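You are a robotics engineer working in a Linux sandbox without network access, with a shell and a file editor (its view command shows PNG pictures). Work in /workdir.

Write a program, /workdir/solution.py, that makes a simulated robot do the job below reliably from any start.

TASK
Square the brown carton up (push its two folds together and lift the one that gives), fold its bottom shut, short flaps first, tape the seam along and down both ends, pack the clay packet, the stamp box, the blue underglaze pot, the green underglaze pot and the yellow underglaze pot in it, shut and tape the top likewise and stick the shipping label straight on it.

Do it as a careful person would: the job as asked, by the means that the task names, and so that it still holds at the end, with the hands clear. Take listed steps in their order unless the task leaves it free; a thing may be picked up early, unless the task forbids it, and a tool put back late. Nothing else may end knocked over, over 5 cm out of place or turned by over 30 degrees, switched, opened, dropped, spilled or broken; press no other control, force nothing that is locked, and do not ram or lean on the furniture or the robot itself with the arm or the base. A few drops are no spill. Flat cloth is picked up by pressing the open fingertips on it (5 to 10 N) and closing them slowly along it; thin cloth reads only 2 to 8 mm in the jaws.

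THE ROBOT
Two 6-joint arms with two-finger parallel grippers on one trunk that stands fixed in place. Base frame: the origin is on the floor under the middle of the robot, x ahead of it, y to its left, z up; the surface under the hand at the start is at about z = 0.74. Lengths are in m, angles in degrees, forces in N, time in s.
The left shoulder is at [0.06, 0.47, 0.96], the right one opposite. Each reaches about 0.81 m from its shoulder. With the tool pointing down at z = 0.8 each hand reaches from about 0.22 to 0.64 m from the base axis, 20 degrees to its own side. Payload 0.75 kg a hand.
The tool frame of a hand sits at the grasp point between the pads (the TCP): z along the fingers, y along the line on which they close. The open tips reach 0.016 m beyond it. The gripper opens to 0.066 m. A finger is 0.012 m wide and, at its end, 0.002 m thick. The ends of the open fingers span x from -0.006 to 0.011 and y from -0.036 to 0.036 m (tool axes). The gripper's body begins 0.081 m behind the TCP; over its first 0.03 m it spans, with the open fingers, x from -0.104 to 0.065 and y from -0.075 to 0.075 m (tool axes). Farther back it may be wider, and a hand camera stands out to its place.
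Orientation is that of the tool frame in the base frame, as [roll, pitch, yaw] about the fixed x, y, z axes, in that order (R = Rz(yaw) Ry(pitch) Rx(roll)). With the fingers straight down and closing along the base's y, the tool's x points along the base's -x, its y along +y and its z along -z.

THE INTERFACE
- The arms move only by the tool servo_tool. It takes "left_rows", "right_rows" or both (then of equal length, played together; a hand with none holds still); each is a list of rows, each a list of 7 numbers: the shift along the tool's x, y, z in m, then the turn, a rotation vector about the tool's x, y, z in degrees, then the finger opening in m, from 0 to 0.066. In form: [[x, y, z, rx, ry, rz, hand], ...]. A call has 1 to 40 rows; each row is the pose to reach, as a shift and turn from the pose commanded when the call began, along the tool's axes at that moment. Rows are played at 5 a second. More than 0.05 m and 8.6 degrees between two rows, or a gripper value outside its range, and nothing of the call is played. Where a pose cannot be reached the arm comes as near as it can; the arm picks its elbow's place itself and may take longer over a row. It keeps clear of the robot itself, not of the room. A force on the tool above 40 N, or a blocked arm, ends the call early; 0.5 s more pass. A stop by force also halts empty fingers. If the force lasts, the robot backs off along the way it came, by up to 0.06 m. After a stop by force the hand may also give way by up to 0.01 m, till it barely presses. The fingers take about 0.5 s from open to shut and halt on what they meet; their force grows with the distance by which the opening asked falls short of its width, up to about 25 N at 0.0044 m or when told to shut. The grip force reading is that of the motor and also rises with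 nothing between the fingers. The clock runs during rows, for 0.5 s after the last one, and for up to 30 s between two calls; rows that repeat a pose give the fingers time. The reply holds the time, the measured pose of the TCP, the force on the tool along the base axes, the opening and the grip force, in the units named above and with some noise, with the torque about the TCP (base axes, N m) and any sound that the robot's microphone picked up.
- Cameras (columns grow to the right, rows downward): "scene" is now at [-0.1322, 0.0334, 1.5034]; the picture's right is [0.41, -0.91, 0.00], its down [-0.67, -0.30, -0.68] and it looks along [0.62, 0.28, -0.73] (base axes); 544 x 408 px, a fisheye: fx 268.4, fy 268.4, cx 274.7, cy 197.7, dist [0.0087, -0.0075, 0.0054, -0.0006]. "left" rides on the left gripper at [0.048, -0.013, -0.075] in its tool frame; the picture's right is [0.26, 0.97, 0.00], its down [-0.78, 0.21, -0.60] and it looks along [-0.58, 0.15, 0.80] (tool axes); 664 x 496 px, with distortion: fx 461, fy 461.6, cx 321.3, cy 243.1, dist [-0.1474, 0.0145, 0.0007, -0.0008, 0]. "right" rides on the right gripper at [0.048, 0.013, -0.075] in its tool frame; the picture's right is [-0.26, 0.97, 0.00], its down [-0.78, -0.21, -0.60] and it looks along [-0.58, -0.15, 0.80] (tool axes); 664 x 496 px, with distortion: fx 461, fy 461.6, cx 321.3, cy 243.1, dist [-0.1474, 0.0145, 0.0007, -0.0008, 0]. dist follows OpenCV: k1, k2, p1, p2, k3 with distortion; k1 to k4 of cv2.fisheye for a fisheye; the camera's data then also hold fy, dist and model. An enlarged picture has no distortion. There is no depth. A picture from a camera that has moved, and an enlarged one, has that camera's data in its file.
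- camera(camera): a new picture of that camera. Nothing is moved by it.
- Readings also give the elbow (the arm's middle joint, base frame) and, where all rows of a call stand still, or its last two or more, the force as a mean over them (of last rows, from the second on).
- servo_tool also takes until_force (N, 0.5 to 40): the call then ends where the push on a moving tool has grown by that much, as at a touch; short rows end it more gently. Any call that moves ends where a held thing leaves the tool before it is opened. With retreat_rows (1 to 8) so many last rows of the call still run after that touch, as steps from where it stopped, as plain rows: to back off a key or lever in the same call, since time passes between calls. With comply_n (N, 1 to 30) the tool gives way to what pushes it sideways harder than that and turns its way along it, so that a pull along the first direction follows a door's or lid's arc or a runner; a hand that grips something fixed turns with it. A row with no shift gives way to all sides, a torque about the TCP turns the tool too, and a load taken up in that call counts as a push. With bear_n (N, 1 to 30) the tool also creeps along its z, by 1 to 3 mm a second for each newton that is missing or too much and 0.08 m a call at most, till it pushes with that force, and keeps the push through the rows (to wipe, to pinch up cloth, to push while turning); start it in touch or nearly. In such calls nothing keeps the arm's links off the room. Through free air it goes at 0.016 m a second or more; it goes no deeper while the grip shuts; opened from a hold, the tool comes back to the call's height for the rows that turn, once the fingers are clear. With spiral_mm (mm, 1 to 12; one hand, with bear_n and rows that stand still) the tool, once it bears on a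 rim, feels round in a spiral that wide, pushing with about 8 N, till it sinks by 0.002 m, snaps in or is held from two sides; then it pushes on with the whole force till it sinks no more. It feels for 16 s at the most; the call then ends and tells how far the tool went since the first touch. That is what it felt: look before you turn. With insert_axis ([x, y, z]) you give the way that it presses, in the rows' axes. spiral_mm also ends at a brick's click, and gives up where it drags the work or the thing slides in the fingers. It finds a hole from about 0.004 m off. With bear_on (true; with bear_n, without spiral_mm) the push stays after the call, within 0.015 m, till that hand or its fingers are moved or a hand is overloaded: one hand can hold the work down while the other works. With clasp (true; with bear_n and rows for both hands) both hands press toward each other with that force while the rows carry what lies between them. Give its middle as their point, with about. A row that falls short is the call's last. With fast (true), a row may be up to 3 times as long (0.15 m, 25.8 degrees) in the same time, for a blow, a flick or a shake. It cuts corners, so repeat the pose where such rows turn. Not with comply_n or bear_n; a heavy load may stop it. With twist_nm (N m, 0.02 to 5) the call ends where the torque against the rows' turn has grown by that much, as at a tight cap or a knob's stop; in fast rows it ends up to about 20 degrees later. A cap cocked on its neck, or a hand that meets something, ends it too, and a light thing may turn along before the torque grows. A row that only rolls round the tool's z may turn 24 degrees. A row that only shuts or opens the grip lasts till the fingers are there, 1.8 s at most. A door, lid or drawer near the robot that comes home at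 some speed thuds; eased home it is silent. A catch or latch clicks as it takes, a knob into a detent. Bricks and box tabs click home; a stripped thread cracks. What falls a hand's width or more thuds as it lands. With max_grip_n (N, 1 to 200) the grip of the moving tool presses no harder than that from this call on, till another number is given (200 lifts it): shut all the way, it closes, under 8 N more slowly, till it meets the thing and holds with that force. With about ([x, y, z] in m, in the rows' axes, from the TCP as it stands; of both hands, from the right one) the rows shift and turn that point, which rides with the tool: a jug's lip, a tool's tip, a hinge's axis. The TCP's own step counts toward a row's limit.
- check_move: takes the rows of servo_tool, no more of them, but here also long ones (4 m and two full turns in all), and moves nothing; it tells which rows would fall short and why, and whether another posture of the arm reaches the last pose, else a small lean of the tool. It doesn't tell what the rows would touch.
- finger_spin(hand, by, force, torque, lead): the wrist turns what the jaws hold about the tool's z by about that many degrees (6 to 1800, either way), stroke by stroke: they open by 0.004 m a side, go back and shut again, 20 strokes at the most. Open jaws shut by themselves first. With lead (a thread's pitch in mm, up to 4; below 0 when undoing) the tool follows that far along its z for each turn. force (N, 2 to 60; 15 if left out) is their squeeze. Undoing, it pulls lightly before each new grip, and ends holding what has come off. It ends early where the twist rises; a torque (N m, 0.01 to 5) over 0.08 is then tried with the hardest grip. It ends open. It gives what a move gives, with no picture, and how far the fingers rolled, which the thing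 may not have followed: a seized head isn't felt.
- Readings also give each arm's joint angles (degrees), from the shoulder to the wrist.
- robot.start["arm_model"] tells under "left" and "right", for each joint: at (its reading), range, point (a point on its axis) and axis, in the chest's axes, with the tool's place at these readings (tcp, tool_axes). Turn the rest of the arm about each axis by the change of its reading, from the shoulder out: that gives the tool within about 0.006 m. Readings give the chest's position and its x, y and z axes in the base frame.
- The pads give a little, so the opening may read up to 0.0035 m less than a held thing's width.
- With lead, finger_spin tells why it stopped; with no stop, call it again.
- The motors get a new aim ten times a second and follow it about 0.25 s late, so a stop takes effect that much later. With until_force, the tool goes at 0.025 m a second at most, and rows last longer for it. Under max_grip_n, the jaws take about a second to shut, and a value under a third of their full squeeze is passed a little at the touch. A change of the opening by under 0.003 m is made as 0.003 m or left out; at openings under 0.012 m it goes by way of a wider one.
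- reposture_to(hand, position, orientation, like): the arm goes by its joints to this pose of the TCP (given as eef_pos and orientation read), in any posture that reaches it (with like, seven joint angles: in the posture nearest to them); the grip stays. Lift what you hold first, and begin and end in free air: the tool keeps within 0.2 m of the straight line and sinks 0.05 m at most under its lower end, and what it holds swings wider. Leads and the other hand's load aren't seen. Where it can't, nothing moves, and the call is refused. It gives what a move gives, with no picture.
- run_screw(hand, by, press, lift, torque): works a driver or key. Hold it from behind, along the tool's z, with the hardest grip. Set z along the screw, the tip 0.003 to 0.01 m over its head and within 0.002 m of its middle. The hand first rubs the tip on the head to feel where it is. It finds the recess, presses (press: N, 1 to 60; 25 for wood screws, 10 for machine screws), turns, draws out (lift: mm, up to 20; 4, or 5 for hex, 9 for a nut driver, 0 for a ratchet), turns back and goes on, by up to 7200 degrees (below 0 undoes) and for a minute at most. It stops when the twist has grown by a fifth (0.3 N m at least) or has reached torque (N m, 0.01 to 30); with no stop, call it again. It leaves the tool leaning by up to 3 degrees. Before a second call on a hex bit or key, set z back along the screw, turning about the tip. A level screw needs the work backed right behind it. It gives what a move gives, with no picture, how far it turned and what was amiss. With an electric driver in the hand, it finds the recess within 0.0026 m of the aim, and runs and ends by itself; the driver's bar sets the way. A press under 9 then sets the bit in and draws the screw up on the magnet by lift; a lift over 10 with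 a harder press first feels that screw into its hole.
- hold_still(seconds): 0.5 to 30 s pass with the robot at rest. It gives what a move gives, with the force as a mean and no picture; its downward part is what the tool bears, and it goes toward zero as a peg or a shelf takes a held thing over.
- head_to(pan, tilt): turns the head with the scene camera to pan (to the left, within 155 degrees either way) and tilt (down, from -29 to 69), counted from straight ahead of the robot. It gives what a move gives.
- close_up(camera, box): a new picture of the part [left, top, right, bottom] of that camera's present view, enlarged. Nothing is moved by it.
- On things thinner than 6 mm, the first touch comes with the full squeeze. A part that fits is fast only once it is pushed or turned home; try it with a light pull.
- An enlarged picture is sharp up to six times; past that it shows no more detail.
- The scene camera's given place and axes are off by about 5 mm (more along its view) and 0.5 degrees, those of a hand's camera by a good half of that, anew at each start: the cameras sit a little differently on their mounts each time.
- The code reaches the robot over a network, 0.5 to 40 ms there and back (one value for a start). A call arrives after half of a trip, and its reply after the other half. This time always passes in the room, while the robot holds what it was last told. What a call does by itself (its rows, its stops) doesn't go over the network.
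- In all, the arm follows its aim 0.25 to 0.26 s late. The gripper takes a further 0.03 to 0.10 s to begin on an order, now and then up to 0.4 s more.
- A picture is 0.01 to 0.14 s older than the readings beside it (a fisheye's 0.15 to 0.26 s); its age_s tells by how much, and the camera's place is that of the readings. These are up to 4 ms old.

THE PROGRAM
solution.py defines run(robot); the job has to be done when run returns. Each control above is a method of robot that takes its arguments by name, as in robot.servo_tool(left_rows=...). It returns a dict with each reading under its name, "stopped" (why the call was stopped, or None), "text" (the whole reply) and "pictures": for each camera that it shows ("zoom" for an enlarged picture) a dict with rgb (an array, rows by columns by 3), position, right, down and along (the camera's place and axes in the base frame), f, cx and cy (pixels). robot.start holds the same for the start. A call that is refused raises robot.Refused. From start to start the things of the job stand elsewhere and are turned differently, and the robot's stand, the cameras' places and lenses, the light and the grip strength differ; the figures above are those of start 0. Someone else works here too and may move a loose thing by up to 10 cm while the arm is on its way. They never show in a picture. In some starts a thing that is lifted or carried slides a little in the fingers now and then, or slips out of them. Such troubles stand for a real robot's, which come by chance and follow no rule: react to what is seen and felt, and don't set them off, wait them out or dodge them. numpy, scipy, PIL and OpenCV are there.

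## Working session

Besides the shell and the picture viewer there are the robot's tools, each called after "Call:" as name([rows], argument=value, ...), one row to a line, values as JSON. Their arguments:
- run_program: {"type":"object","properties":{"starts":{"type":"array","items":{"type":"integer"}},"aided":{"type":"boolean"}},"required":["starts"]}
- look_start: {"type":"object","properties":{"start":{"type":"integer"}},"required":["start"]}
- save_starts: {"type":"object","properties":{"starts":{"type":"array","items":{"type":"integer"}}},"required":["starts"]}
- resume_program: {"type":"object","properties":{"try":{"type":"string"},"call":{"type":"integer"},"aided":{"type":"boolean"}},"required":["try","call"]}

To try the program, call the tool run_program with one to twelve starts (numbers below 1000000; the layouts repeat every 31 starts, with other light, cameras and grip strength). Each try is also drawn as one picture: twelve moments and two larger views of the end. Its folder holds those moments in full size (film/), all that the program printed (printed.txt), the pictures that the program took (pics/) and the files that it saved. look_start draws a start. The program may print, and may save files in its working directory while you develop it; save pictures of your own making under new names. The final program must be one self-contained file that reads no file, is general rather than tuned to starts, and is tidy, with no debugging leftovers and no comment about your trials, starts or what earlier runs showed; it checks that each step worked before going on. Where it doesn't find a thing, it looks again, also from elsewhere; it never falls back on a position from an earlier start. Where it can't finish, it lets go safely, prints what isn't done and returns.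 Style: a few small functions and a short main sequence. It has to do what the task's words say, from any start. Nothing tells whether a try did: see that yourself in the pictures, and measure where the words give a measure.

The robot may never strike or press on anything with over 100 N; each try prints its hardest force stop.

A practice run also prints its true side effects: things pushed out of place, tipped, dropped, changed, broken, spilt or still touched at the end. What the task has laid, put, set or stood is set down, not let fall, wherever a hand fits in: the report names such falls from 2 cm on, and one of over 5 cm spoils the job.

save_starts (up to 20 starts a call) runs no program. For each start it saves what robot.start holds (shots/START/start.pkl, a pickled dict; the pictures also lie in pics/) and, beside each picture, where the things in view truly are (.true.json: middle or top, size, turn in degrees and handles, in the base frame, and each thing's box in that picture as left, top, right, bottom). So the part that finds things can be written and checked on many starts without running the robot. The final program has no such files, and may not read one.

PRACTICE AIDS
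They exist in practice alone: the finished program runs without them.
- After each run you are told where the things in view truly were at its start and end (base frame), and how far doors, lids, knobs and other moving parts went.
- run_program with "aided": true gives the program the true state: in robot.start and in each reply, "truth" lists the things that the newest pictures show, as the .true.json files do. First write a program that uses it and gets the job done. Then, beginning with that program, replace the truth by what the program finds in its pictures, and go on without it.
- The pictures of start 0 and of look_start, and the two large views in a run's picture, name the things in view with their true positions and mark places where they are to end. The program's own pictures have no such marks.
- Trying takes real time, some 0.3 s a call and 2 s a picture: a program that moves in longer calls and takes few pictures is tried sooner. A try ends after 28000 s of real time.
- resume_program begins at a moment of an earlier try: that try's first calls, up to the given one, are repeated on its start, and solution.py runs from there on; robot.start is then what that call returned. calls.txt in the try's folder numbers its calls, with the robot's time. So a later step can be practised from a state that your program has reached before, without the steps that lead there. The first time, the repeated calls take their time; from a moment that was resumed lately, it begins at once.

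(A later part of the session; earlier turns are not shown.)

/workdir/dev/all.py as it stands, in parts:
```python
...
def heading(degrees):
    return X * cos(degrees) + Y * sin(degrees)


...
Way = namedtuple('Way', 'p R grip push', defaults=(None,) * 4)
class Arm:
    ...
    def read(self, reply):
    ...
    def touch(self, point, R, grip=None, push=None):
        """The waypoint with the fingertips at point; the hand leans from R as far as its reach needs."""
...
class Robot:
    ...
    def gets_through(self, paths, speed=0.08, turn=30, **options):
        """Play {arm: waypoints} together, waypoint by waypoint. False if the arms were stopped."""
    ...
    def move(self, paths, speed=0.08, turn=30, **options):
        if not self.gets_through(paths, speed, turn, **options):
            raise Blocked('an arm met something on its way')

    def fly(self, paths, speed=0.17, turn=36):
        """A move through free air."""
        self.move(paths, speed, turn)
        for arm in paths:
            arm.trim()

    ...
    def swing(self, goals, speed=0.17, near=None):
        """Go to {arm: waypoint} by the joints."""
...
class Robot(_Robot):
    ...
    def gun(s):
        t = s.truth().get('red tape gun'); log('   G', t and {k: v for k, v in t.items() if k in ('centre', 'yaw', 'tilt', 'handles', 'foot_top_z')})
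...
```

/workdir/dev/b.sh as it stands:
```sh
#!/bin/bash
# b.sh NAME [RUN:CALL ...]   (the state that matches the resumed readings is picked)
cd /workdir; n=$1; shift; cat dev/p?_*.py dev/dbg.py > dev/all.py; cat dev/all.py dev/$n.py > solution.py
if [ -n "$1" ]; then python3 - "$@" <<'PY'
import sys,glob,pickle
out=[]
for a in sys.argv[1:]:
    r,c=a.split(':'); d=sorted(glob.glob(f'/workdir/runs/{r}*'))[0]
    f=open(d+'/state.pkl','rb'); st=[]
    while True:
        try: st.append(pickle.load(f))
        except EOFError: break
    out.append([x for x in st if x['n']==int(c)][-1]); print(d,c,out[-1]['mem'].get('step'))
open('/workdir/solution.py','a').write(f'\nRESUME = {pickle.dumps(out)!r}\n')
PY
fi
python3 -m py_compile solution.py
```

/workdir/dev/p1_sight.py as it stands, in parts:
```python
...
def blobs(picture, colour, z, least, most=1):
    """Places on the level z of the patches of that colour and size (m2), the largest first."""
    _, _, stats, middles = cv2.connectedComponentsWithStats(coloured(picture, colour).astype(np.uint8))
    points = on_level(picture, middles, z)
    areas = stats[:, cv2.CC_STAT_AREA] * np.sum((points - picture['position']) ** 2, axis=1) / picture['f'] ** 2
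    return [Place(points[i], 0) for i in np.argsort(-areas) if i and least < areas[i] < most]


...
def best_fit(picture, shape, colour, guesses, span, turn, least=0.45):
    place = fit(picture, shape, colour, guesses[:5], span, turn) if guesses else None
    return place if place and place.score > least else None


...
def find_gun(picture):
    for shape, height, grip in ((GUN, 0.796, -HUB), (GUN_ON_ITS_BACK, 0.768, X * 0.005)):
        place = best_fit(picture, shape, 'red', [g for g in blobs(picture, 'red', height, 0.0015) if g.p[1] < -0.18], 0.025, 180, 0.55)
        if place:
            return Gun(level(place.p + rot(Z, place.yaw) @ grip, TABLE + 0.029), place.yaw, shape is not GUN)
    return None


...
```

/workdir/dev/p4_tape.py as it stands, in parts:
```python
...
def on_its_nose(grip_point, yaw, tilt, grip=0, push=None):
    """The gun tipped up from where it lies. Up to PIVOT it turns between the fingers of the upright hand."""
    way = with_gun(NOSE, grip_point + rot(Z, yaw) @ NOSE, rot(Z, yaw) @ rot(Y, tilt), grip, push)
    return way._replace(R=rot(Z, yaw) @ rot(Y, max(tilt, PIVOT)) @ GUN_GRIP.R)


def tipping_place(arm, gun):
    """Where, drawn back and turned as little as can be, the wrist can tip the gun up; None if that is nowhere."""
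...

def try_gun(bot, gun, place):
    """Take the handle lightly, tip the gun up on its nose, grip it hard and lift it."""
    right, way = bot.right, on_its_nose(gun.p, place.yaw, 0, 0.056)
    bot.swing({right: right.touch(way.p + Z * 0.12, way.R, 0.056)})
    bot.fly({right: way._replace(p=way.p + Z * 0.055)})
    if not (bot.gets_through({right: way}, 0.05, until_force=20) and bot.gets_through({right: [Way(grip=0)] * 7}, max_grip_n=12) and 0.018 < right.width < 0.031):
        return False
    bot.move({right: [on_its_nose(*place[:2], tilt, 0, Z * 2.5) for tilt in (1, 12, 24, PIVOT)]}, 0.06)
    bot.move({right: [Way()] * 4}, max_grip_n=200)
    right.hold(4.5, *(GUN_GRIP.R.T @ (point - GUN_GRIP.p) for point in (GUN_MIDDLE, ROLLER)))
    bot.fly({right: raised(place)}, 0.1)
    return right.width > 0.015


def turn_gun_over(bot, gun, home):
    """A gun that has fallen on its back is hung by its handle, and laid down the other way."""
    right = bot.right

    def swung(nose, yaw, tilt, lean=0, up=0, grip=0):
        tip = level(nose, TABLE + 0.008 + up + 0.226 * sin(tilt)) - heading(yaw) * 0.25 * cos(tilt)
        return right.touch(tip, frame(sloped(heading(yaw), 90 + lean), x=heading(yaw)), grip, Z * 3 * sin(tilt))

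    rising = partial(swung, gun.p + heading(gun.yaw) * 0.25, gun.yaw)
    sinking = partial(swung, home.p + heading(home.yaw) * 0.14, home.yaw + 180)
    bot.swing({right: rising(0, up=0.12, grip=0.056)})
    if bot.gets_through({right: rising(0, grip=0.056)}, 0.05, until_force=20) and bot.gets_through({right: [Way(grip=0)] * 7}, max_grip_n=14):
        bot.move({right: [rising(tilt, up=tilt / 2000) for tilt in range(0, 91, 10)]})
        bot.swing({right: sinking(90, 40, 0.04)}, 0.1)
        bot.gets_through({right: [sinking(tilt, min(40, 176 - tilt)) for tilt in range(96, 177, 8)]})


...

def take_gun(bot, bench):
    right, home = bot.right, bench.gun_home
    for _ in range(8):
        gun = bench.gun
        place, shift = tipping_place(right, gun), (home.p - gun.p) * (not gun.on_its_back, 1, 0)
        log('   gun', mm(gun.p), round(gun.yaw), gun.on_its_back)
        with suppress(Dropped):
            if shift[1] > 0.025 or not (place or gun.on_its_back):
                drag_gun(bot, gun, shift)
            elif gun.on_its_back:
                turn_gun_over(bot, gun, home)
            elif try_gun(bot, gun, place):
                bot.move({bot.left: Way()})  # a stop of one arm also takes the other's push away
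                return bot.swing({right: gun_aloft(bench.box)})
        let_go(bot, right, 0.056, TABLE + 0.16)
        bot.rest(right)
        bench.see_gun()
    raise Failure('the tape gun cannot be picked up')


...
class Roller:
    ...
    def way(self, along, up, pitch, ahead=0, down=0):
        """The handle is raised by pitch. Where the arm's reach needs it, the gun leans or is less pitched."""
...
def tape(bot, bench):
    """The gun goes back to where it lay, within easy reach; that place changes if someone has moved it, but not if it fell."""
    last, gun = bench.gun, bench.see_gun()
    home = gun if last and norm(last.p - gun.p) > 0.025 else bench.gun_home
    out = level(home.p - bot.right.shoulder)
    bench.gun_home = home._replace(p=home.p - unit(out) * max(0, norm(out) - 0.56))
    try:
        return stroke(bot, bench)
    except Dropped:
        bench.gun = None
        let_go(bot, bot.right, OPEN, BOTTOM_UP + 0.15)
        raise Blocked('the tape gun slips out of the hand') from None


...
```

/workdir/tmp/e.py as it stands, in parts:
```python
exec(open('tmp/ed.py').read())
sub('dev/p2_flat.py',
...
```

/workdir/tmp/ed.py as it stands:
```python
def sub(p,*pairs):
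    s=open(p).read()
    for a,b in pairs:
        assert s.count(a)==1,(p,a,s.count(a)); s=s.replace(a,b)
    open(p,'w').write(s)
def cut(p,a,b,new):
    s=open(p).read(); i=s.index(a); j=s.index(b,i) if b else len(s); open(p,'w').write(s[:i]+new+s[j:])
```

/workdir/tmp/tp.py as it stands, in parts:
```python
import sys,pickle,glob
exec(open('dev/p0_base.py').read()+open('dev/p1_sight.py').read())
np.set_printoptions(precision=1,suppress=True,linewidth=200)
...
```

```bash
cd /workdir; python3 - <<'E'
exec(open('tmp/ed.py').read())
P='dev/p4_tape.py'
cut(P,'def try_gun(',"    bot.move({right: [on_its_nose(*place[:2], tilt, 0, Z * 2.5)",'''def takes_handle(bot, way, force):
    """Go down over the handle and shut the jaws with that force. True if they hold it."""
    right = bot.right
    bot.swing({right: right.touch(way.p + Z * 0.12, way.R, 0.056)})
    bot.fly({right: way._replace(p=way.p + Z * 0.055, grip=0.056)})
    if not bot.gets_through({right: way._replace(grip=0.056)}, 0.05, until_force=20):
        return False
    return bot.gets_through({right: [Way(grip=0)] * 7}, max_grip_n=force) and 0.018 < right.width < 0.031


def try_gun(bot, gun, place):
    """Take the handle lightly, tip the gun up on its nose, grip it hard and lift it."""
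    right = bot.right
    if not takes_handle(bot, on_its_nose(gun.p, place.yaw, 0), 12):
        return False
''')
sub(P,('''    bot.swing({right: rising(0, up=0.12, grip=0.056)})
    if bot.gets_through({right: rising(0, grip=0.056)}, 0.05, until_force=20) and bot.gets_through({right: [Way(grip=0)] * 7}, max_grip_n=14):
''','''    if takes_handle(bot, rising(0), 14):
'''),("def swung(nose, yaw, tilt, lean=0, up=0, grip=0):","def swung(nose, yaw, tilt, lean=0, up=0):"),("x=heading(yaw)), grip, Z * 3","x=heading(yaw)), 0, Z * 3"),
('''    """The gun goes back to where it lay, within easy reach; that place changes if someone has moved it, but not if it fell."""''','''    """The gun's home is where it lay or where someone has moved it to, within easy reach; not where it has fallen."""'''),
('''        place, shift = tipping_place(right, gun), (home.p - gun.p) * (not gun.on_its_back, 1, 0)
''','''        place, shift = tipping_place(right, gun), (home.p - gun.p) * (Y if gun.on_its_back else X + Y)
'''),
('''def take_gun(bot, bench):
''','''def take_gun(bot, bench):
    """Lift the gun. One that lies by the wall, out of reach or on its back is first put right."""
'''))
sub('dev/p1_sight.py',('''        place = best_fit(picture, shape, 'red', [g for g in blobs(picture, 'red', height, 0.0015) if g.p[1] < -0.18], 0.025, 180, 0.55)
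''','''        guesses = [g for g in blobs(picture, 'red', height, 0.0015) if g.p[1] < -0.18]
        place = best_fit(picture, shape, 'red', guesses, 0.025, 180, 0.55)
'''))
E
sed -n '/^def takes_handle/,/^def drag_gun/p' dev/p4_tape.py; dev/b.sh e206 164_start172:260
```

```text
def takes_handle(bot, way, force):
    """Go down over the handle and shut the jaws with that force. True if they hold it."""
    right = bot.right
    bot.swing({right: right.touch(way.p + Z * 0.12, way.R, 0.056)})
    bot.fly({right: way._replace(p=way.p + Z * 0.055, grip=0.056)})
    if not bot.gets_through({right: way._replace(grip=0.056)}, 0.05, until_force=20):
        return False
    return bot.gets_through({right: [Way(grip=0)] * 7}, max_grip_n=force) and 0.018 < right.width < 0.031


def try_gun(bot, gun, place):
    """Take the handle lightly, tip the gun up on its nose, grip it hard and lift it."""
    right = bot.right
    if not takes_handle(bot, on_its_nose(gun.p, place.yaw, 0), 12):
        return False
    bot.move({right: [on_its_nose(*place[:2], tilt, 0, Z * 2.5) for tilt in (1, 12, 24, PIVOT)]}, 0.06)
    bot.move({right: [Way()] * 4}, max_grip_n=200)
    right.hold(4.5, *(GUN_GRIP.R.T @ (point - GUN_GRIP.p) for point in (GUN_MIDDLE, ROLLER)))
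    bot.fly({right: raised(place)}, 0.1)
    return right.width > 0.015


def turn_gun_over(bot, gun, home):
    """A gun that has fallen on its back is hung by its handle, and laid down the other way."""
    right = bot.right

    def swung(nose, yaw, tilt, lean=0, up=0):
        tip = level(nose, TABLE + 0.008 + up + 0.226 * sin(tilt)) - heading(yaw) * 0.25 * cos(tilt)
        return right.touch(tip, frame(sloped(heading(yaw), 90 + lean), x=heading(yaw)), 0, Z * 3 * sin(tilt))

    rising = partial(swung, gun.p + heading(gun.yaw) * 0.25, gun.yaw)
    sinking = partial(swung, home.p + heading(home.yaw) * 0.14, home.yaw + 180)
    if takes_handle(bot, rising(0), 14):
        bot.move({right: [rising(tilt, up=tilt / 2000) for tilt in range(0, 91, 10)]})
        bot.swing({right: sinking(90, 40, 0.04)}, 0.1)
        bot.gets_through({right: [sinking(tilt, min(40, 176 - tilt)) for tilt in range(96, 177, 8)]})


def drag_gun(bot, gun, shift):
/workdir/runs/164_start172 260 long
```

Call:
resume_program(try="164_start172", call=260, aided=true)

```text
start 172: the program ran to its end; ended at 723 s after 87 calls; force stops 0; side effects: none; picture: runs/172_start172/film.png
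truly, at the start (base frame, m): clay packet middle [0.441, 0.175, 0.759], turned -16.0 degrees; brown carton inside top [0.386, -0.269, 0.818], turned -6.0 degrees; stamp box middle [0.529, -0.044, 0.756], turned 66.0 degrees; blue underglaze pot middle [0.357, 0.108, 0.763], turned -150.0 degrees; green underglaze pot middle [0.403, 0.012, 0.763], turned 137.0 degrees; yellow underglaze pot middle [0.298, -0.005, 0.763], turned 21.0 degrees; shipping label middle [0.595, 0.135, 0.815], turned -84.0 degrees; brown carton front bottom flap middle [0.381, -0.313, 0.742], turned to 0.0 degrees (shut 90.0, open 0.0); brown carton left bottom flap middle [0.347, -0.305, 0.748], turned to 0.0 degrees (shut 90.0, open 0.0); brown carton back bottom flap middle [0.53, -0.329, 0.751], turned to 0.0 degrees (shut 90.0, open 0.0); brown carton left wall middle [0.356, -0.216, 0.748], turned to 2.0 degrees (shut 90.0, open 0.0); brown carton back wall middle [0.54, -0.236, 0.751], turned to 178.0 degrees (shut 90.0, open 0.0); brown carton left top flap middle [0.366, -0.127, 0.748], turned to 0.0 degrees (shut 90.0, open 0.0); brown carton front top flap middle [0.401, -0.126, 0.742], turned to 0.0 degrees (shut 90.0, open 0.0); brown carton back top flap middle [0.55, -0.142, 0.751], turned to 0.0 degrees (shut 90.0, open 0.0); red tape gun middle [0.441, -0.558, 0.769], turned 15.0 degrees
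truly, at the end (base frame, m): brown carton middle [0.343, -0.153, 0.871], turned -37.0 degrees; clay packet middle [0.272, 0.451, 0.759], turned 91.0 degrees; brown carton inside top [0.389, -0.092, 0.921], turned -37.0 degrees; stamp box middle [0.356, 0.365, 0.756], turned 0.0 degrees; blue underglaze pot middle [0.269, 0.54, 0.763], turned -150.0 degrees; green underglaze pot middle [0.272, 0.36, 0.763], turned 136.0 degrees; yellow underglaze pot middle [0.351, 0.451, 0.763], turned 23.0 degrees; shipping label middle [0.595, 0.135, 0.815], turned -84.0 degrees; brown carton back bottom flap middle [0.417, -0.065, 0.927], turned to 90.5 degrees (shut 90.0, open 0.0); brown carton back wall middle [0.44, -0.034, 0.871], turned to 92.6 degrees (shut 90.0, open 0.0); brown carton left bottom flap middle [0.331, -0.051, 0.921], turned to 93.9 degrees (shut 90.0, open 0.0); brown carton front bottom flap middle [0.365, -0.122, 0.927], turned to 90.4 degrees (shut 90.0, open 0.0); brown carton left wall middle [0.302, -0.026, 0.871], turned to 87.4 degrees (shut 90.0, open 0.0); brown carton right wall middle [0.481, -0.16, 0.871], turned to 87.4 degrees (shut 90.0, open 0.0); brown carton left top flap middle [0.302, -0.027, 0.782], turned to 0.2 degrees (shut 90.0, open 0.0); label feeder middle [0.621, 0.138, 0.777], turned -84.0 degrees
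truly, parts that move: brown carton front bottom flap turns from 90 (shut) to 0 (open) degrees: 0 at the start, 0 to 90.4 on the way, 90.4 at the end; brown carton left bottom flap turns from 90 (shut) to 0 (open) degrees: 0 at the start, 0 to 94 on the way, 93.9 at the end; brown carton back bottom flap turns from 90 (shut) to 0 (open) degrees: 0 at the start, 0 to 90.5 on the way, 90.5 at the end; brown carton left wall turns from 90 (shut) to 0 (open) degrees: 2 at the start, 2 to 87.4 on the way, 87.4 at the end; brown carton back wall turns from 90 (shut) to 0 (open) degrees: 178 at the start, 92.6 to 178 on the way, 92.6 at the end; brown carton left top flap turns from 90 (shut) to 0 (open) degrees: 0 at the start, 0 to 0.3 on the way, 0.2 at the end; brown carton front top flap turns from 90 (shut) to 0 (open) degrees: 0 at the start, 0 to 3.3 on the way, 3.2 at the end; brown carton back top flap turns from 90 (shut) to 0 (open) degrees: 0 at the start, -1.7 to 0 on the way, -0.7 at the end
```

```bash
cd /workdir; grep -v " pv \|heard: rip\|patch score\|seen" runs/172_start172/log.txt | cut -c1-250
```

```text
   gun 526,-734,769 168 True
   gun 529,-583,769 173 True
   gun 356,-598,769 15 False
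   gun score 0.69 -1,7,-8
   sunk 0.0021
   ! 332 tape>stroke>roll_tape>roll_down_near_end>go>gets_through heard: snap
   strip True
   back 5,4,0 -2
TAPE True
   G None
home 406,-584,769 15.106388
```

```bash
cd /workdir; python3 dev/final.py; python3 -m py_compile solution.py; cp solution.py dev/old/final_r173.py; rm -rf dev/old/r172 dev/old/final_r172.py; mkdir -p dev/old/r173; cp dev/p?_*.py dev/old/r173/; grep -c -E "RESUME|truth" solution.py
```

```text
-----
GUN_ON_ITS_BACK = outline(SIDE_PLATE, 10)._replace(body=np.array([(0, 0, 0.77), (0.025, 0, 0.77),
                                                                  (0.13, -0.05, 0.793), (0.15, -0.05, 0.793)]))
undefined set() unused set()
2341 lines; over 120: 0 over 140: 0 functions 243
0
```

Call:
run_program(starts=[175,176,177,178,179,180,181,182,183,184,185,186], aided=false)

```text
start 175: the program ran to its end; ended at 1162 s after 545 calls; force stops 0; side effects: none; picture: runs/173_start175/film.png
truly, at the start (base frame, m): brown carton middle [0.303, -0.19, 0.742], turned -85.0 degrees; clay packet middle [0.383, 0.138, 0.759], turned -95.0 degrees; brown carton inside top [0.254, -0.195, 0.818], turned -85.0 degrees; stamp box middle [0.445, 0.024, 0.756], turned 112.0 degrees; blue underglaze pot middle [0.277, 0.11, 0.763], turned 5.0 degrees; green underglaze pot middle [0.341, 0.037, 0.763], turned -67.0 degrees; yellow underglaze pot middle [0.493, -0.101, 0.763], turned 43.0 degrees; shipping label middle [0.545, 0.101, 0.815], turned -92.0 degrees; brown carton front top flap middle [0.397, -0.182, 0.742], turned to 0.0 degrees (shut 90.0, open 0.0); brown carton left top flap middle [0.39, -0.147, 0.748], turned to 0.0 degrees (shut 90.0, open 0.0); brown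 carton back top flap middle [0.409, -0.331, 0.751], turned to 0.0 degrees (shut 90.0, open 0.0); brown carton left wall middle [0.3, -0.155, 0.748], turned to 2.0 degrees (shut 90.0, open 0.0); brown carton back wall middle [0.316, -0.34, 0.751], turned to 178.0 degrees (shut 90.0, open 0.0); brown carton left bottom flap middle [0.21, -0.163, 0.748], turned to 0.0 degrees (shut 90.0, open 0.0); brown carton back bottom flap middle [0.223, -0.348, 0.751], turned to 0.0 degrees (shut 90.0, open 0.0); leaflet middle [0.713, -0.191, 0.873], turned -91.0 degrees
truly, at the end (base frame, m): brown carton middle [0.431, -0.048, 0.797], turned -41.0 degrees; yellow underglaze pot middle [0.372, -0.096, 0.766], turned 97.0 degrees; shipping label middle [0.413, -0.086, 0.855], turned -131.0 degrees; middle mould piece middle [0.385, 0.563, 0.779], turned -98.0 degrees; middle mould piece middle [0.45, 0.478, 0.779], turned -85.0 degrees; red wedge middle [0.375, 0.686, 0.797], turned -90.0 degrees; red tape gun middle [0.45, -0.572, 0.769], turned 27.0 degrees; pressure block middle [0.495, 0.565, 0.775], turned -86.0 degrees; brown carton back top flap middle [0.36, -0.139, 0.853], turned to 90.3 degrees (shut 90.0, open 0.0); brown carton right top flap middle [0.438, -0.157, 0.849], turned to 90.9 degrees (shut 90.0, open 0.0); slip funnel middle [0.375, 0.737, 0.769], turned -90.0 degrees; brown carton back wall middle [0.335, -0.168, 0.797], turned to 92.5 degrees (shut 90.0, open 0.0); brown carton right wall middle [0.468, -0.181, 0.797], turned to 87.5 degrees (shut 90.0, open 0.0); slip funnel middle [0.375, 0.783, 0.769], turned -90.0 degrees
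truly, parts that move: brown carton front top flap turns from 90 (shut) to 0 (open) degrees: 0 at the start, -118.2 to 90.4 on the way, 90.4 at the end; brown carton left top flap turns from 90 (shut) to 0 (open) degrees: 0 at the start, -85.6 to 156.1 on the way, 94.1 at the end; brown carton back top flap turns from 90 (shut) to 0 (open) degrees: 0 at the start, -32.3 to 90.6 on the way, 90.3 at the end; brown carton left wall turns from 90 (shut) to 0 (open) degrees: 2 at the start, 2 to 135 on the way, 87.5 at the end; brown carton back wall turns from 90 (shut) to 0 (open) degrees: 178 at the start, 45 to 178 on the way, 92.5 at the end; brown carton left bottom flap turns from 90 (shut) to 0 (open) degrees: 0 at the start, -1 to 154.8 on the way, 89.7 at the end; brown carton back bottom flap turns from 90 (shut) to 0 (open) degrees: 0 at the start, -32.4 to 90.5 on the way, 90 at the end; brown carton front bottom flap turns from 90 (shut) to 0 (open) degrees: 0 at the start, -34 to 90.5 on the way, 90 at the end

start 176: the program ran to its end; ended at 1761 s after 858 calls; force stops 0; side effects: none; picture: runs/173_start176/film.png
truly, at the start (base frame, m): brown carton middle [0.468, -0.261, 0.742], turned -88.0 degrees; clay packet middle [0.362, 0.066, 0.759], turned 47.0 degrees; brown carton inside top [0.419, -0.263, 0.818], turned -88.0 degrees; stamp box middle [0.623, -0.131, 0.756], turned 47.0 degrees; blue underglaze pot middle [0.469, -0.03, 0.763], turned -80.0 degrees; green underglaze pot middle [0.464, 0.092, 0.763], turned -90.0 degrees; yellow underglaze pot middle [0.319, -0.051, 0.763], turned 22.0 degrees; shipping label middle [0.553, 0.03, 0.815], turned -86.0 degrees; brown carton back bottom flap middle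 [0.38, -0.414, 0.751], turned to 0.0 degrees (shut 90.0, open 0.0); brown carton back wall middle [0.474, -0.41, 0.751], turned to 178.0 degrees (shut 90.0, open 0.0); brown carton front bottom flap middle [0.375, -0.264, 0.742], turned to 0.0 degrees (shut 90.0, open 0.0); brown carton left bottom flap middle [0.377, -0.229, 0.748], turned to 0.0 degrees (shut 90.0, open 0.0); brown carton left wall middle [0.467, -0.226, 0.748], turned to 2.0 degrees (shut 90.0, open 0.0); brown carton back top flap middle [0.568, -0.407, 0.751], turned to 0.0 degrees (shut 90.0, open 0.0); brown carton front top flap middle [0.562, -0.257, 0.742], turned to 0.0 degrees (shut 90.0, open 0.0); brown carton left top flap middle [0.557, -0.222, 0.748], turned to 0.0 degrees (shut 90.0, open 0.0)
truly, at the end (base frame, m): brown carton middle [0.423, -0.053, 0.797], turned -36.0 degrees; yellow underglaze pot middle [0.371, -0.102, 0.766], turned 80.0 degrees; shipping label middle [0.402, -0.092, 0.855], turned -126.0 degrees; red wedge middle [0.425, 0.586, 0.797], turned -90.0 degrees; middle mould piece middle [0.435, 0.463, 0.779], turned -98.0 degrees; slip funnel middle [0.425, 0.637, 0.769], turned -90.0 degrees; middle mould piece middle [0.5, 0.378, 0.779], turned -85.0 degrees; pressure block middle [0.545, 0.465, 0.775], turned -86.0 degrees; slip funnel middle [0.425, 0.683, 0.769], turned -90.0 degrees; brown carton back top flap middle [0.36, -0.15, 0.853], turned to 90.1 degrees (shut 90.0, open 0.0); brown carton back wall middle [0.338, -0.181, 0.797], turned to 92.2 degrees (shut 90.0, open 0.0); funnel stand middle [0.425, 0.682, 0.751], turned -90.0 degrees; brown carton right top flap middle [0.439, -0.161, 0.848], turned to 91.0 degrees (shut 90.0, open 0.0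); slip funnel middle [0.425, 0.729, 0.769], turned -90.0 degrees; red tape gun middle [0.493, -0.65, 0.769], turned -9.0 degrees; brown carton right wall middle [0.471, -0.183, 0.797], turned to 87.8 degrees (shut 90.0, open 0.0)
truly, parts that move: brown carton back bottom flap turns from 90 (shut) to 0 (open) degrees: 0 at the start, -33.3 to 90.5 on the way, 90 at the end; brown carton back wall turns from 90 (shut) to 0 (open) degrees: 178 at the start, 45 to 178 on the way, 92.2 at the end; brown carton front bottom flap turns from 90 (shut) to 0 (open) degrees: 0 at the start, -31.6 to 90.8 on the way, 90 at the end; brown carton left bottom flap turns from 90 (shut) to 0 (open) degrees: 0 at the start, -3 to 154.2 on the way, 89.7 at the end; brown carton left wall turns from 90 (shut) to 0 (open) degrees: 2 at the start, 2 to 135 on the way, 87.8 at the end; brown carton back top flap turns from 90 (shut) to 0 (open) degrees: 0 at the start, -32.2 to 90.7 on the way, 90.1 at the end; brown carton front top flap turns from 90 (shut) to 0 (open) degrees: 0 at the start, -118.5 to 90.5 on the way, 90.4 at the end; brown carton left top flap turns from 90 (shut) to 0 (open) degrees: 0 at the start, -85.3 to 156.4 on the way, 94.1 at the end

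start 177: the program ran to its end; ended at 1177 s after 550 calls; force stops 0; side effects: none; picture: runs/173_start177/film.png
truly, at the start (base frame, m): brown carton middle [0.429, -0.042, 0.742], turned -90.0 degrees; clay packet middle [0.393, 0.279, 0.759], turned 7.0 degrees; brown carton inside top [0.38, -0.042, 0.818], turned -90.0 degrees; stamp box middle [0.492, 0.137, 0.756], turned -51.0 degrees; blue underglaze pot middle [0.34, 0.128, 0.763], turned -78.0 degrees; green underglaze pot middle [0.501, 0.263, 0.763], turned 10.0 degrees; yellow underglaze pot middle [0.318, 0.215, 0.763], turned 116.0 degrees; shipping label middle [0.613, 0.181, 0.815], turned -79.0 degrees; brown carton left bottom flap middle [0.339, -0.007, 0.748], turned to 0.0 degrees (shut 90.0, open 0.0); brown carton front bottom flap middle [0.335, -0.042, 0.742], turned to 0.0 degrees (shut 90.0, open 0.0); brown carton left wall middle [0.429, -0.007, 0.748], turned to 2.0 degrees (shut 90.0, open 0.0); brown carton back bottom flap middle [0.335, -0.192, 0.751], turned to 0.0 degrees (shut 90.0, open 0.0); brown carton back wall middle [0.429, -0.192, 0.751], turned to 178.0 degrees (shut 90.0, open 0.0); brown carton left top flap middle [0.519, -0.008, 0.748], turned to 0.0 degrees (shut 90.0, open 0.0); brown carton front top flap middle [0.523, -0.043, 0.742], turned to 0.0 degrees (shut 90.0, open 0.0); brown carton back top flap middle [0.523, -0.193, 0.751], turned to 0.0 degrees (shut 90.0, open 0.0)
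truly, at the end (base frame, m): brown carton middle [0.426, -0.047, 0.797], turned -39.0 degrees; yellow underglaze pot middle [0.368, -0.093, 0.768], turned 171.0 degrees; shipping label middle [0.407, -0.087, 0.855], turned -128.0 degrees; red tape gun middle [0.46, -0.49, 0.769], turned -17.0 degrees; middle mould piece middle [0.5, 0.578, 0.779], turned -85.0 degrees; middle mould piece middle [0.435, 0.663, 0.779], turned -98.0 degrees; brown carton back top flap middle [0.358, -0.141, 0.853], turned to 90.3 degrees (shut 90.0, open 0.0); brown carton back wall middle [0.334, -0.17, 0.797], turned to 92.6 degrees (shut 90.0, open 0.0); brown carton right top flap middle [0.436, -0.156, 0.849], turned to 90.8 degrees (shut 90.0, open 0.0); pressure block middle [0.545, 0.665, 0.775], turned -86.0 degrees; red wedge middle [0.425, 0.786, 0.797], turned -90.0 degrees; brown carton right wall middle [0.466, -0.179, 0.797], turned to 87.4 degrees (shut 90.0, open 0.0)
truly, parts that move: brown carton left bottom flap turns from 90 (shut) to 0 (open) degrees: 0 at the start, -2.1 to 152.6 on the way, 89.7 at the end; brown carton front bottom flap turns from 90 (shut) to 0 (open) degrees: 0 at the start, -33.2 to 90.5 on the way, 90 at the end; brown carton left wall turns from 90 (shut) to 0 (open) degrees: 2 at the start, 2 to 135 on the way, 87.4 at the end; brown carton back bottom flap turns from 90 (shut) to 0 (open) degrees: 0 at the start, -31.6 to 90.5 on the way, 90 at the end; brown carton back wall turns from 90 (shut) to 0 (open) degrees: 178 at the start, 45 to 178 on the way, 92.6 at the end; brown carton left top flap turns from 90 (shut) to 0 (open) degrees: 0 at the start, -84.7 to 156.3 on the way, 94.2 at the end; brown carton front top flap turns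 from 90 (shut) to 0 (open) degrees: 0 at the start, -123.8 to 90.4 on the way, 90.4 at the end; brown carton back top flap turns from 90 (shut) to 0 (open) degrees: 0 at the start, -29.7 to 90.6 on the way, 90.3 at the end

start 178: the program ran to its end; ended at 1439 s after 692 calls; force stops 0; side effects: none; picture: runs/173_start178/film.png
truly, at the start (base frame, m): brown carton middle [0.331, -0.165, 0.742], turned -82.0 degrees; clay packet middle [0.482, 0.134, 0.759], turned -74.0 degrees; brown carton inside top [0.282, -0.172, 0.818], turned -82.0 degrees; stamp box middle [0.467, 0.013, 0.756], turned 73.0 degrees; blue underglaze pot middle [0.363, 0.248, 0.763], turned -43.0 degrees; green underglaze pot middle [0.362, 0.067, 0.763], turned 76.0 degrees; yellow underglaze pot middle [0.292, -0.002, 0.763], turned -66.0 degrees; shipping label middle [0.616, 0.059, 0.815], turned -92.0 degrees; brown carton left wall middle [0.327, -0.13, 0.748], turned to 2.0 degrees (shut 90.0, open 0.0); brown carton left bottom flap middle [0.238, -0.142, 0.748], turned to 0.0 degrees (shut 90.0, open 0.0); brown carton left top flap middle [0.416, -0.118, 0.748], turned to 0.0 degrees (shut 90.0, open 0.0); brown carton front bottom flap middle [0.238, -0.178, 0.742], turned to 0.0 degrees (shut 90.0, open 0.0); brown carton front top flap middle [0.424, -0.152, 0.742], turned to 0.0 degrees (shut 90.0, open 0.0); brown carton back wall middle [0.352, -0.314, 0.751], turned to 178.0 degrees (shut 90.0, open 0.0); brown carton back bottom flap middle [0.259, -0.326, 0.751], turned to 0.0 degrees (shut 90.0, open 0.0); brown carton back top flap middle [0.445, -0.301, 0.751], turned to 0.0 degrees (shut 90.0, open 0.0)
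truly, at the end (base frame, m): brown carton middle [0.432, -0.047, 0.797], turned -40.0 degrees; yellow underglaze pot middle [0.373, -0.096, 0.768], turned -13.0 degrees; shipping label middle [0.405, -0.089, 0.855], turned -131.0 degrees; middle mould piece middle [0.435, 0.563, 0.779], turned -98.0 degrees; middle mould piece middle [0.5, 0.478, 0.779], turned -85.0 degrees; red wedge middle [0.425, 0.686, 0.797], turned -90.0 degrees; red tape gun middle [0.501, -0.52, 0.769], turned 4.0 degrees; pressure block middle [0.545, 0.565, 0.775], turned -86.0 degrees; brown carton back top flap middle [0.363, -0.139, 0.853], turned to 90.3 degrees (shut 90.0, open 0.0); brown carton back wall middle [0.338, -0.168, 0.797], turned to 92.4 degrees (shut 90.0, open 0.0); brown carton right top flap middle [0.44, -0.156, 0.849], turned to 90.6 degrees (shut 90.0, open 0.0); slip funnel middle [0.425, 0.737, 0.769], turned -90.0 degrees; brown carton right wall middle [0.47, -0.18, 0.797], turned to 87.6 degrees (shut 90.0, open 0.0)
truly, parts that move: brown carton left wall turns from 90 (shut) to 0 (open) degrees: 2 at the start, 2 to 135 on the way, 87.6 at the end; brown carton left bottom flap turns from 90 (shut) to 0 (open) degrees: 0 at the start, -0.3 to 151.7 on the way, 89.7 at the end; brown carton left top flap turns from 90 (shut) to 0 (open) degrees: 0 at the start, -85.3 to 155.6 on the way, 93.5 at the end; brown carton front bottom flap turns from 90 (shut) to 0 (open) degrees: 0 at the start, -28.9 to 90.4 on the way, 90 at the end; brown carton front top flap turns from 90 (shut) to 0 (open) degrees: 0 at the start, -123.2 to 90.4 on the way, 90.4 at the end; brown carton back wall turns from 90 (shut) to 0 (open) degrees: 178 at the start, 45 to 178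 on the way, 92.4 at the end; brown carton back bottom flap turns from 90 (shut) to 0 (open) degrees: 0 at the start, -32.9 to 90.5 on the way, 90 at the end; brown carton back top flap turns from 90 (shut) to 0 (open) degrees: 0 at the start, -29.7 to 90.4 on the way, 90.3 at the end

start 179: the program ran to its end; ended at 1158 s after 541 calls; force stops 0; side effects: none; picture: runs/173_start179/film.png
truly, at the start (base frame, m): brown carton middle [0.454, -0.101, 0.742], turned -73.0 degrees; clay packet middle [0.479, 0.312, 0.759], turned -62.0 degrees; brown carton inside top [0.406, -0.116, 0.818], turned -73.0 degrees; stamp box middle [0.488, 0.105, 0.756], turned -90.0 degrees; blue underglaze pot middle [0.332, 0.331, 0.763], turned 44.0 degrees; green underglaze pot middle [0.32, 0.24, 0.763], turned -124.0 degrees; yellow underglaze pot middle [0.404, 0.141, 0.763], turned 51.0 degrees; shipping label middle [0.583, 0.153, 0.815], turned -84.0 degrees; brown carton left bottom flap middle [0.357, -0.094, 0.748], turned to 0.0 degrees (shut 90.0, open 0.0); brown carton front bottom flap middle [0.364, -0.129, 0.742], turned to 0.0 degrees (shut 90.0, open 0.0); brown carton left wall middle [0.443, -0.068, 0.748], turned to 2.0 degrees (shut 90.0, open 0.0); label feeder middle [0.609, 0.156, 0.777], turned -84.0 degrees; brown carton back bottom flap middle [0.408, -0.272, 0.751], turned to 0.0 degrees (shut 90.0, open 0.0); brown carton left top flap middle [0.529, -0.041, 0.748], turned to 0.0 degrees (shut 90.0, open 0.0); brown carton front top flap middle [0.543, -0.074, 0.742], turned to 0.0 degrees (shut 90.0, open 0.0); brown carton back wall middle [0.497, -0.245, 0.751], turned to 178.0 degrees (shut 90.0, open 0.0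)
truly, at the end (base frame, m): brown carton middle [0.428, -0.032, 0.797], turned -41.0 degrees; yellow underglaze pot middle [0.367, -0.079, 0.768], turned 100.0 degrees; shipping label middle [0.403, -0.071, 0.855], turned -131.0 degrees; red tape gun middle [0.496, -0.476, 0.769], turned 14.0 degrees; middle mould piece middle [0.5, 0.579, 0.779], turned -85.0 degrees; middle mould piece middle [0.435, 0.664, 0.779], turned -98.0 degrees; brown carton back top flap middle [0.357, -0.123, 0.853], turned to 90.3 degrees (shut 90.0, open 0.0); brown carton right top flap middle [0.435, -0.141, 0.848], turned to 91.1 degrees (shut 90.0, open 0.0); brown carton back wall middle [0.332, -0.152, 0.797], turned to 92.3 degrees (shut 90.0, open 0.0); pressure block middle [0.545, 0.665, 0.775], turned -86.0 degrees; red wedge middle [0.425, 0.786, 0.797], turned -90.0 degrees; brown carton right wall middle [0.465, -0.165, 0.797], turned to 87.7 degrees (shut 90.0, open 0.0)
truly, parts that move: brown carton left bottom flap turns from 90 (shut) to 0 (open) degrees: 0 at the start, -3.3 to 155.2 on the way, 89.7 at the end; brown carton front bottom flap turns from 90 (shut) to 0 (open) degrees: 0 at the start, -32.2 to 90.7 on the way, 90 at the end; brown carton left wall turns from 90 (shut) to 0 (open) degrees: 2 at the start, 2 to 135 on the way, 87.7 at the end; brown carton back bottom flap turns from 90 (shut) to 0 (open) degrees: 0 at the start, -31.7 to 90.5 on the way, 90.1 at the end; brown carton left top flap turns from 90 (shut) to 0 (open) degrees: 0 at the start, -84.6 to 156.3 on the way, 94.2 at the end; brown carton front top flap turns from 90 (shut) to 0 (open) degrees: 0 at the start, -128 to 90.5 on the way, 90.4 at the end; brown carton back wall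 turns from 90 (shut) to 0 (open) degrees: 178 at the start, 45 to 178 on the way, 92.3 at the end; brown carton right bottom flap turns from 90 (shut) to 0 (open) degrees: -0 at the start, -0.8 to 159 on the way, 89.7 at the end

start 180: the program ran to its end; ended at 1153 s after 536 calls; force stops 0; side effects: none; picture: runs/173_start180/film.png
truly, at the start (base frame, m): brown carton middle [0.436, -0.124, 0.742], turned -66.0 degrees; clay packet middle [0.44, 0.231, 0.759], turned 4.0 degrees; brown carton inside top [0.39, -0.144, 0.818], turned -66.0 degrees; stamp box middle [0.547, 0.088, 0.756], turned -177.0 degrees; blue underglaze pot middle [0.614, 0.274, 0.763], turned 154.0 degrees; green underglaze pot middle [0.324, 0.137, 0.763], turned 137.0 degrees; yellow underglaze pot middle [0.417, 0.065, 0.763], turned -142.0 degrees; shipping label middle [0.657, 0.114, 0.815], turned -93.0 degrees; brown carton left bottom flap middle [0.339, -0.128, 0.748], turned to 0.0 degrees (shut 90.0, open 0.0); brown carton front bottom flap middle [0.35, -0.161, 0.742], turned to 0.0 degrees (shut 90.0, open 0.0); brown carton left wall middle [0.422, -0.092, 0.748], turned to 2.0 degrees (shut 90.0, open 0.0); brown carton back bottom flap middle [0.41, -0.299, 0.751], turned to 0.0 degrees (shut 90.0, open 0.0); brown carton left top flap middle [0.504, -0.056, 0.748], turned to 0.0 degrees (shut 90.0, open 0.0); brown carton back wall middle [0.496, -0.261, 0.751], turned to 178.0 degrees (shut 90.0, open 0.0); brown carton front top flap middle [0.522, -0.086, 0.742], turned to 0.0 degrees (shut 90.0, open 0.0); label feeder middle [0.683, 0.112, 0.777], turned -93.0 degrees
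truly, at the end (base frame, m): brown carton middle [0.424, -0.033, 0.797], turned -40.0 degrees; yellow underglaze pot middle [0.367, -0.082, 0.766], turned -91.0 degrees; shipping label middle [0.4, -0.076, 0.855], turned -129.0 degrees; middle mould piece middle [0.485, 0.613, 0.779], turned -98.0 degrees; middle mould piece middle [0.55, 0.528, 0.779], turned -85.0 degrees; red tape gun middle [0.55, -0.478, 0.769], turned 7.0 degrees; brown carton back top flap middle [0.355, -0.125, 0.853], turned to 90.3 degrees (shut 90.0, open 0.0); red wedge middle [0.475, 0.736, 0.797], turned -90.0 degrees; brown carton right top flap middle [0.433, -0.142, 0.848], turned to 91.3 degrees (shut 90.0, open 0.0); brown carton back wall middle [0.33, -0.155, 0.797], turned to 92.2 degrees (shut 90.0, open 0.0)
truly, parts that move: brown carton left bottom flap turns from 90 (shut) to 0 (open) degrees: 0 at the start, -3 to 157 on the way, 89.7 at the end; brown carton front bottom flap turns from 90 (shut) to 0 (open) degrees: 0 at the start, -31.6 to 90.5 on the way, 90 at the end; brown carton left wall turns from 90 (shut) to 0 (open) degrees: 2 at the start, 2 to 135 on the way, 87.8 at the end; brown carton back bottom flap turns from 90 (shut) to 0 (open) degrees: 0 at the start, -34.5 to 90.5 on the way, 90 at the end; brown carton left top flap turns from 90 (shut) to 0 (open) degrees: 0 at the start, -84.7 to 156.5 on the way, 94.8 at the end; brown carton back wall turns from 90 (shut) to 0 (open) degrees: 178 at the start, 45 to 178 on the way, 92.2 at the end; brown carton front top flap turns from 90 (shut) to 0 (open) degrees: 0 at the start, -125.8 to 90.5 on the way, 90.4 at the end; brown carton back top flap turns from 90 (shut) to 0 (open) degrees: 0 at the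 start, -30.3 to 90.5 on the way, 90.3 at the end

start 181: the program ran to its end; ended at 1155 s after 545 calls; force stops 0; side effects: none; picture: runs/173_start181/film.png
truly, at the start (base frame, m): brown carton middle [0.457, -0.056, 0.742], turned -95.0 degrees; clay packet middle [0.412, 0.22, 0.759], turned -68.0 degrees; brown carton inside top [0.407, -0.051, 0.818], turned -95.0 degrees; stamp box middle [0.466, 0.117, 0.756], turned 72.0 degrees; blue underglaze pot middle [0.314, 0.242, 0.763], turned 171.0 degrees; green underglaze pot middle [0.417, 0.302, 0.763], turned 5.0 degrees; yellow underglaze pot middle [0.306, 0.144, 0.763], turned 133.0 degrees; shipping label middle [0.587, 0.221, 0.815], turned -104.0 degrees; brown carton front bottom flap middle [0.363, -0.047, 0.742], turned to 0.0 degrees (shut 90.0, open 0.0); brown carton left bottom flap middle [0.37, -0.012, 0.748], turned to 0.0 degrees (shut 90.0, open 0.0); brown carton back bottom flap middle [0.349, -0.196, 0.751], turned to 0.0 degrees (shut 90.0, open 0.0); brown carton left wall middle [0.46, -0.021, 0.748], turned to 2.0 degrees (shut 90.0, open 0.0); brown carton back wall middle [0.442, -0.205, 0.751], turned to 178.0 degrees (shut 90.0, open 0.0); brown carton left top flap middle [0.549, -0.029, 0.748], turned to 0.0 degrees (shut 90.0, open 0.0); label feeder middle [0.613, 0.215, 0.777], turned -104.0 degrees; middle mould piece middle [0.5, 0.528, 0.779], turned -85.0 degrees
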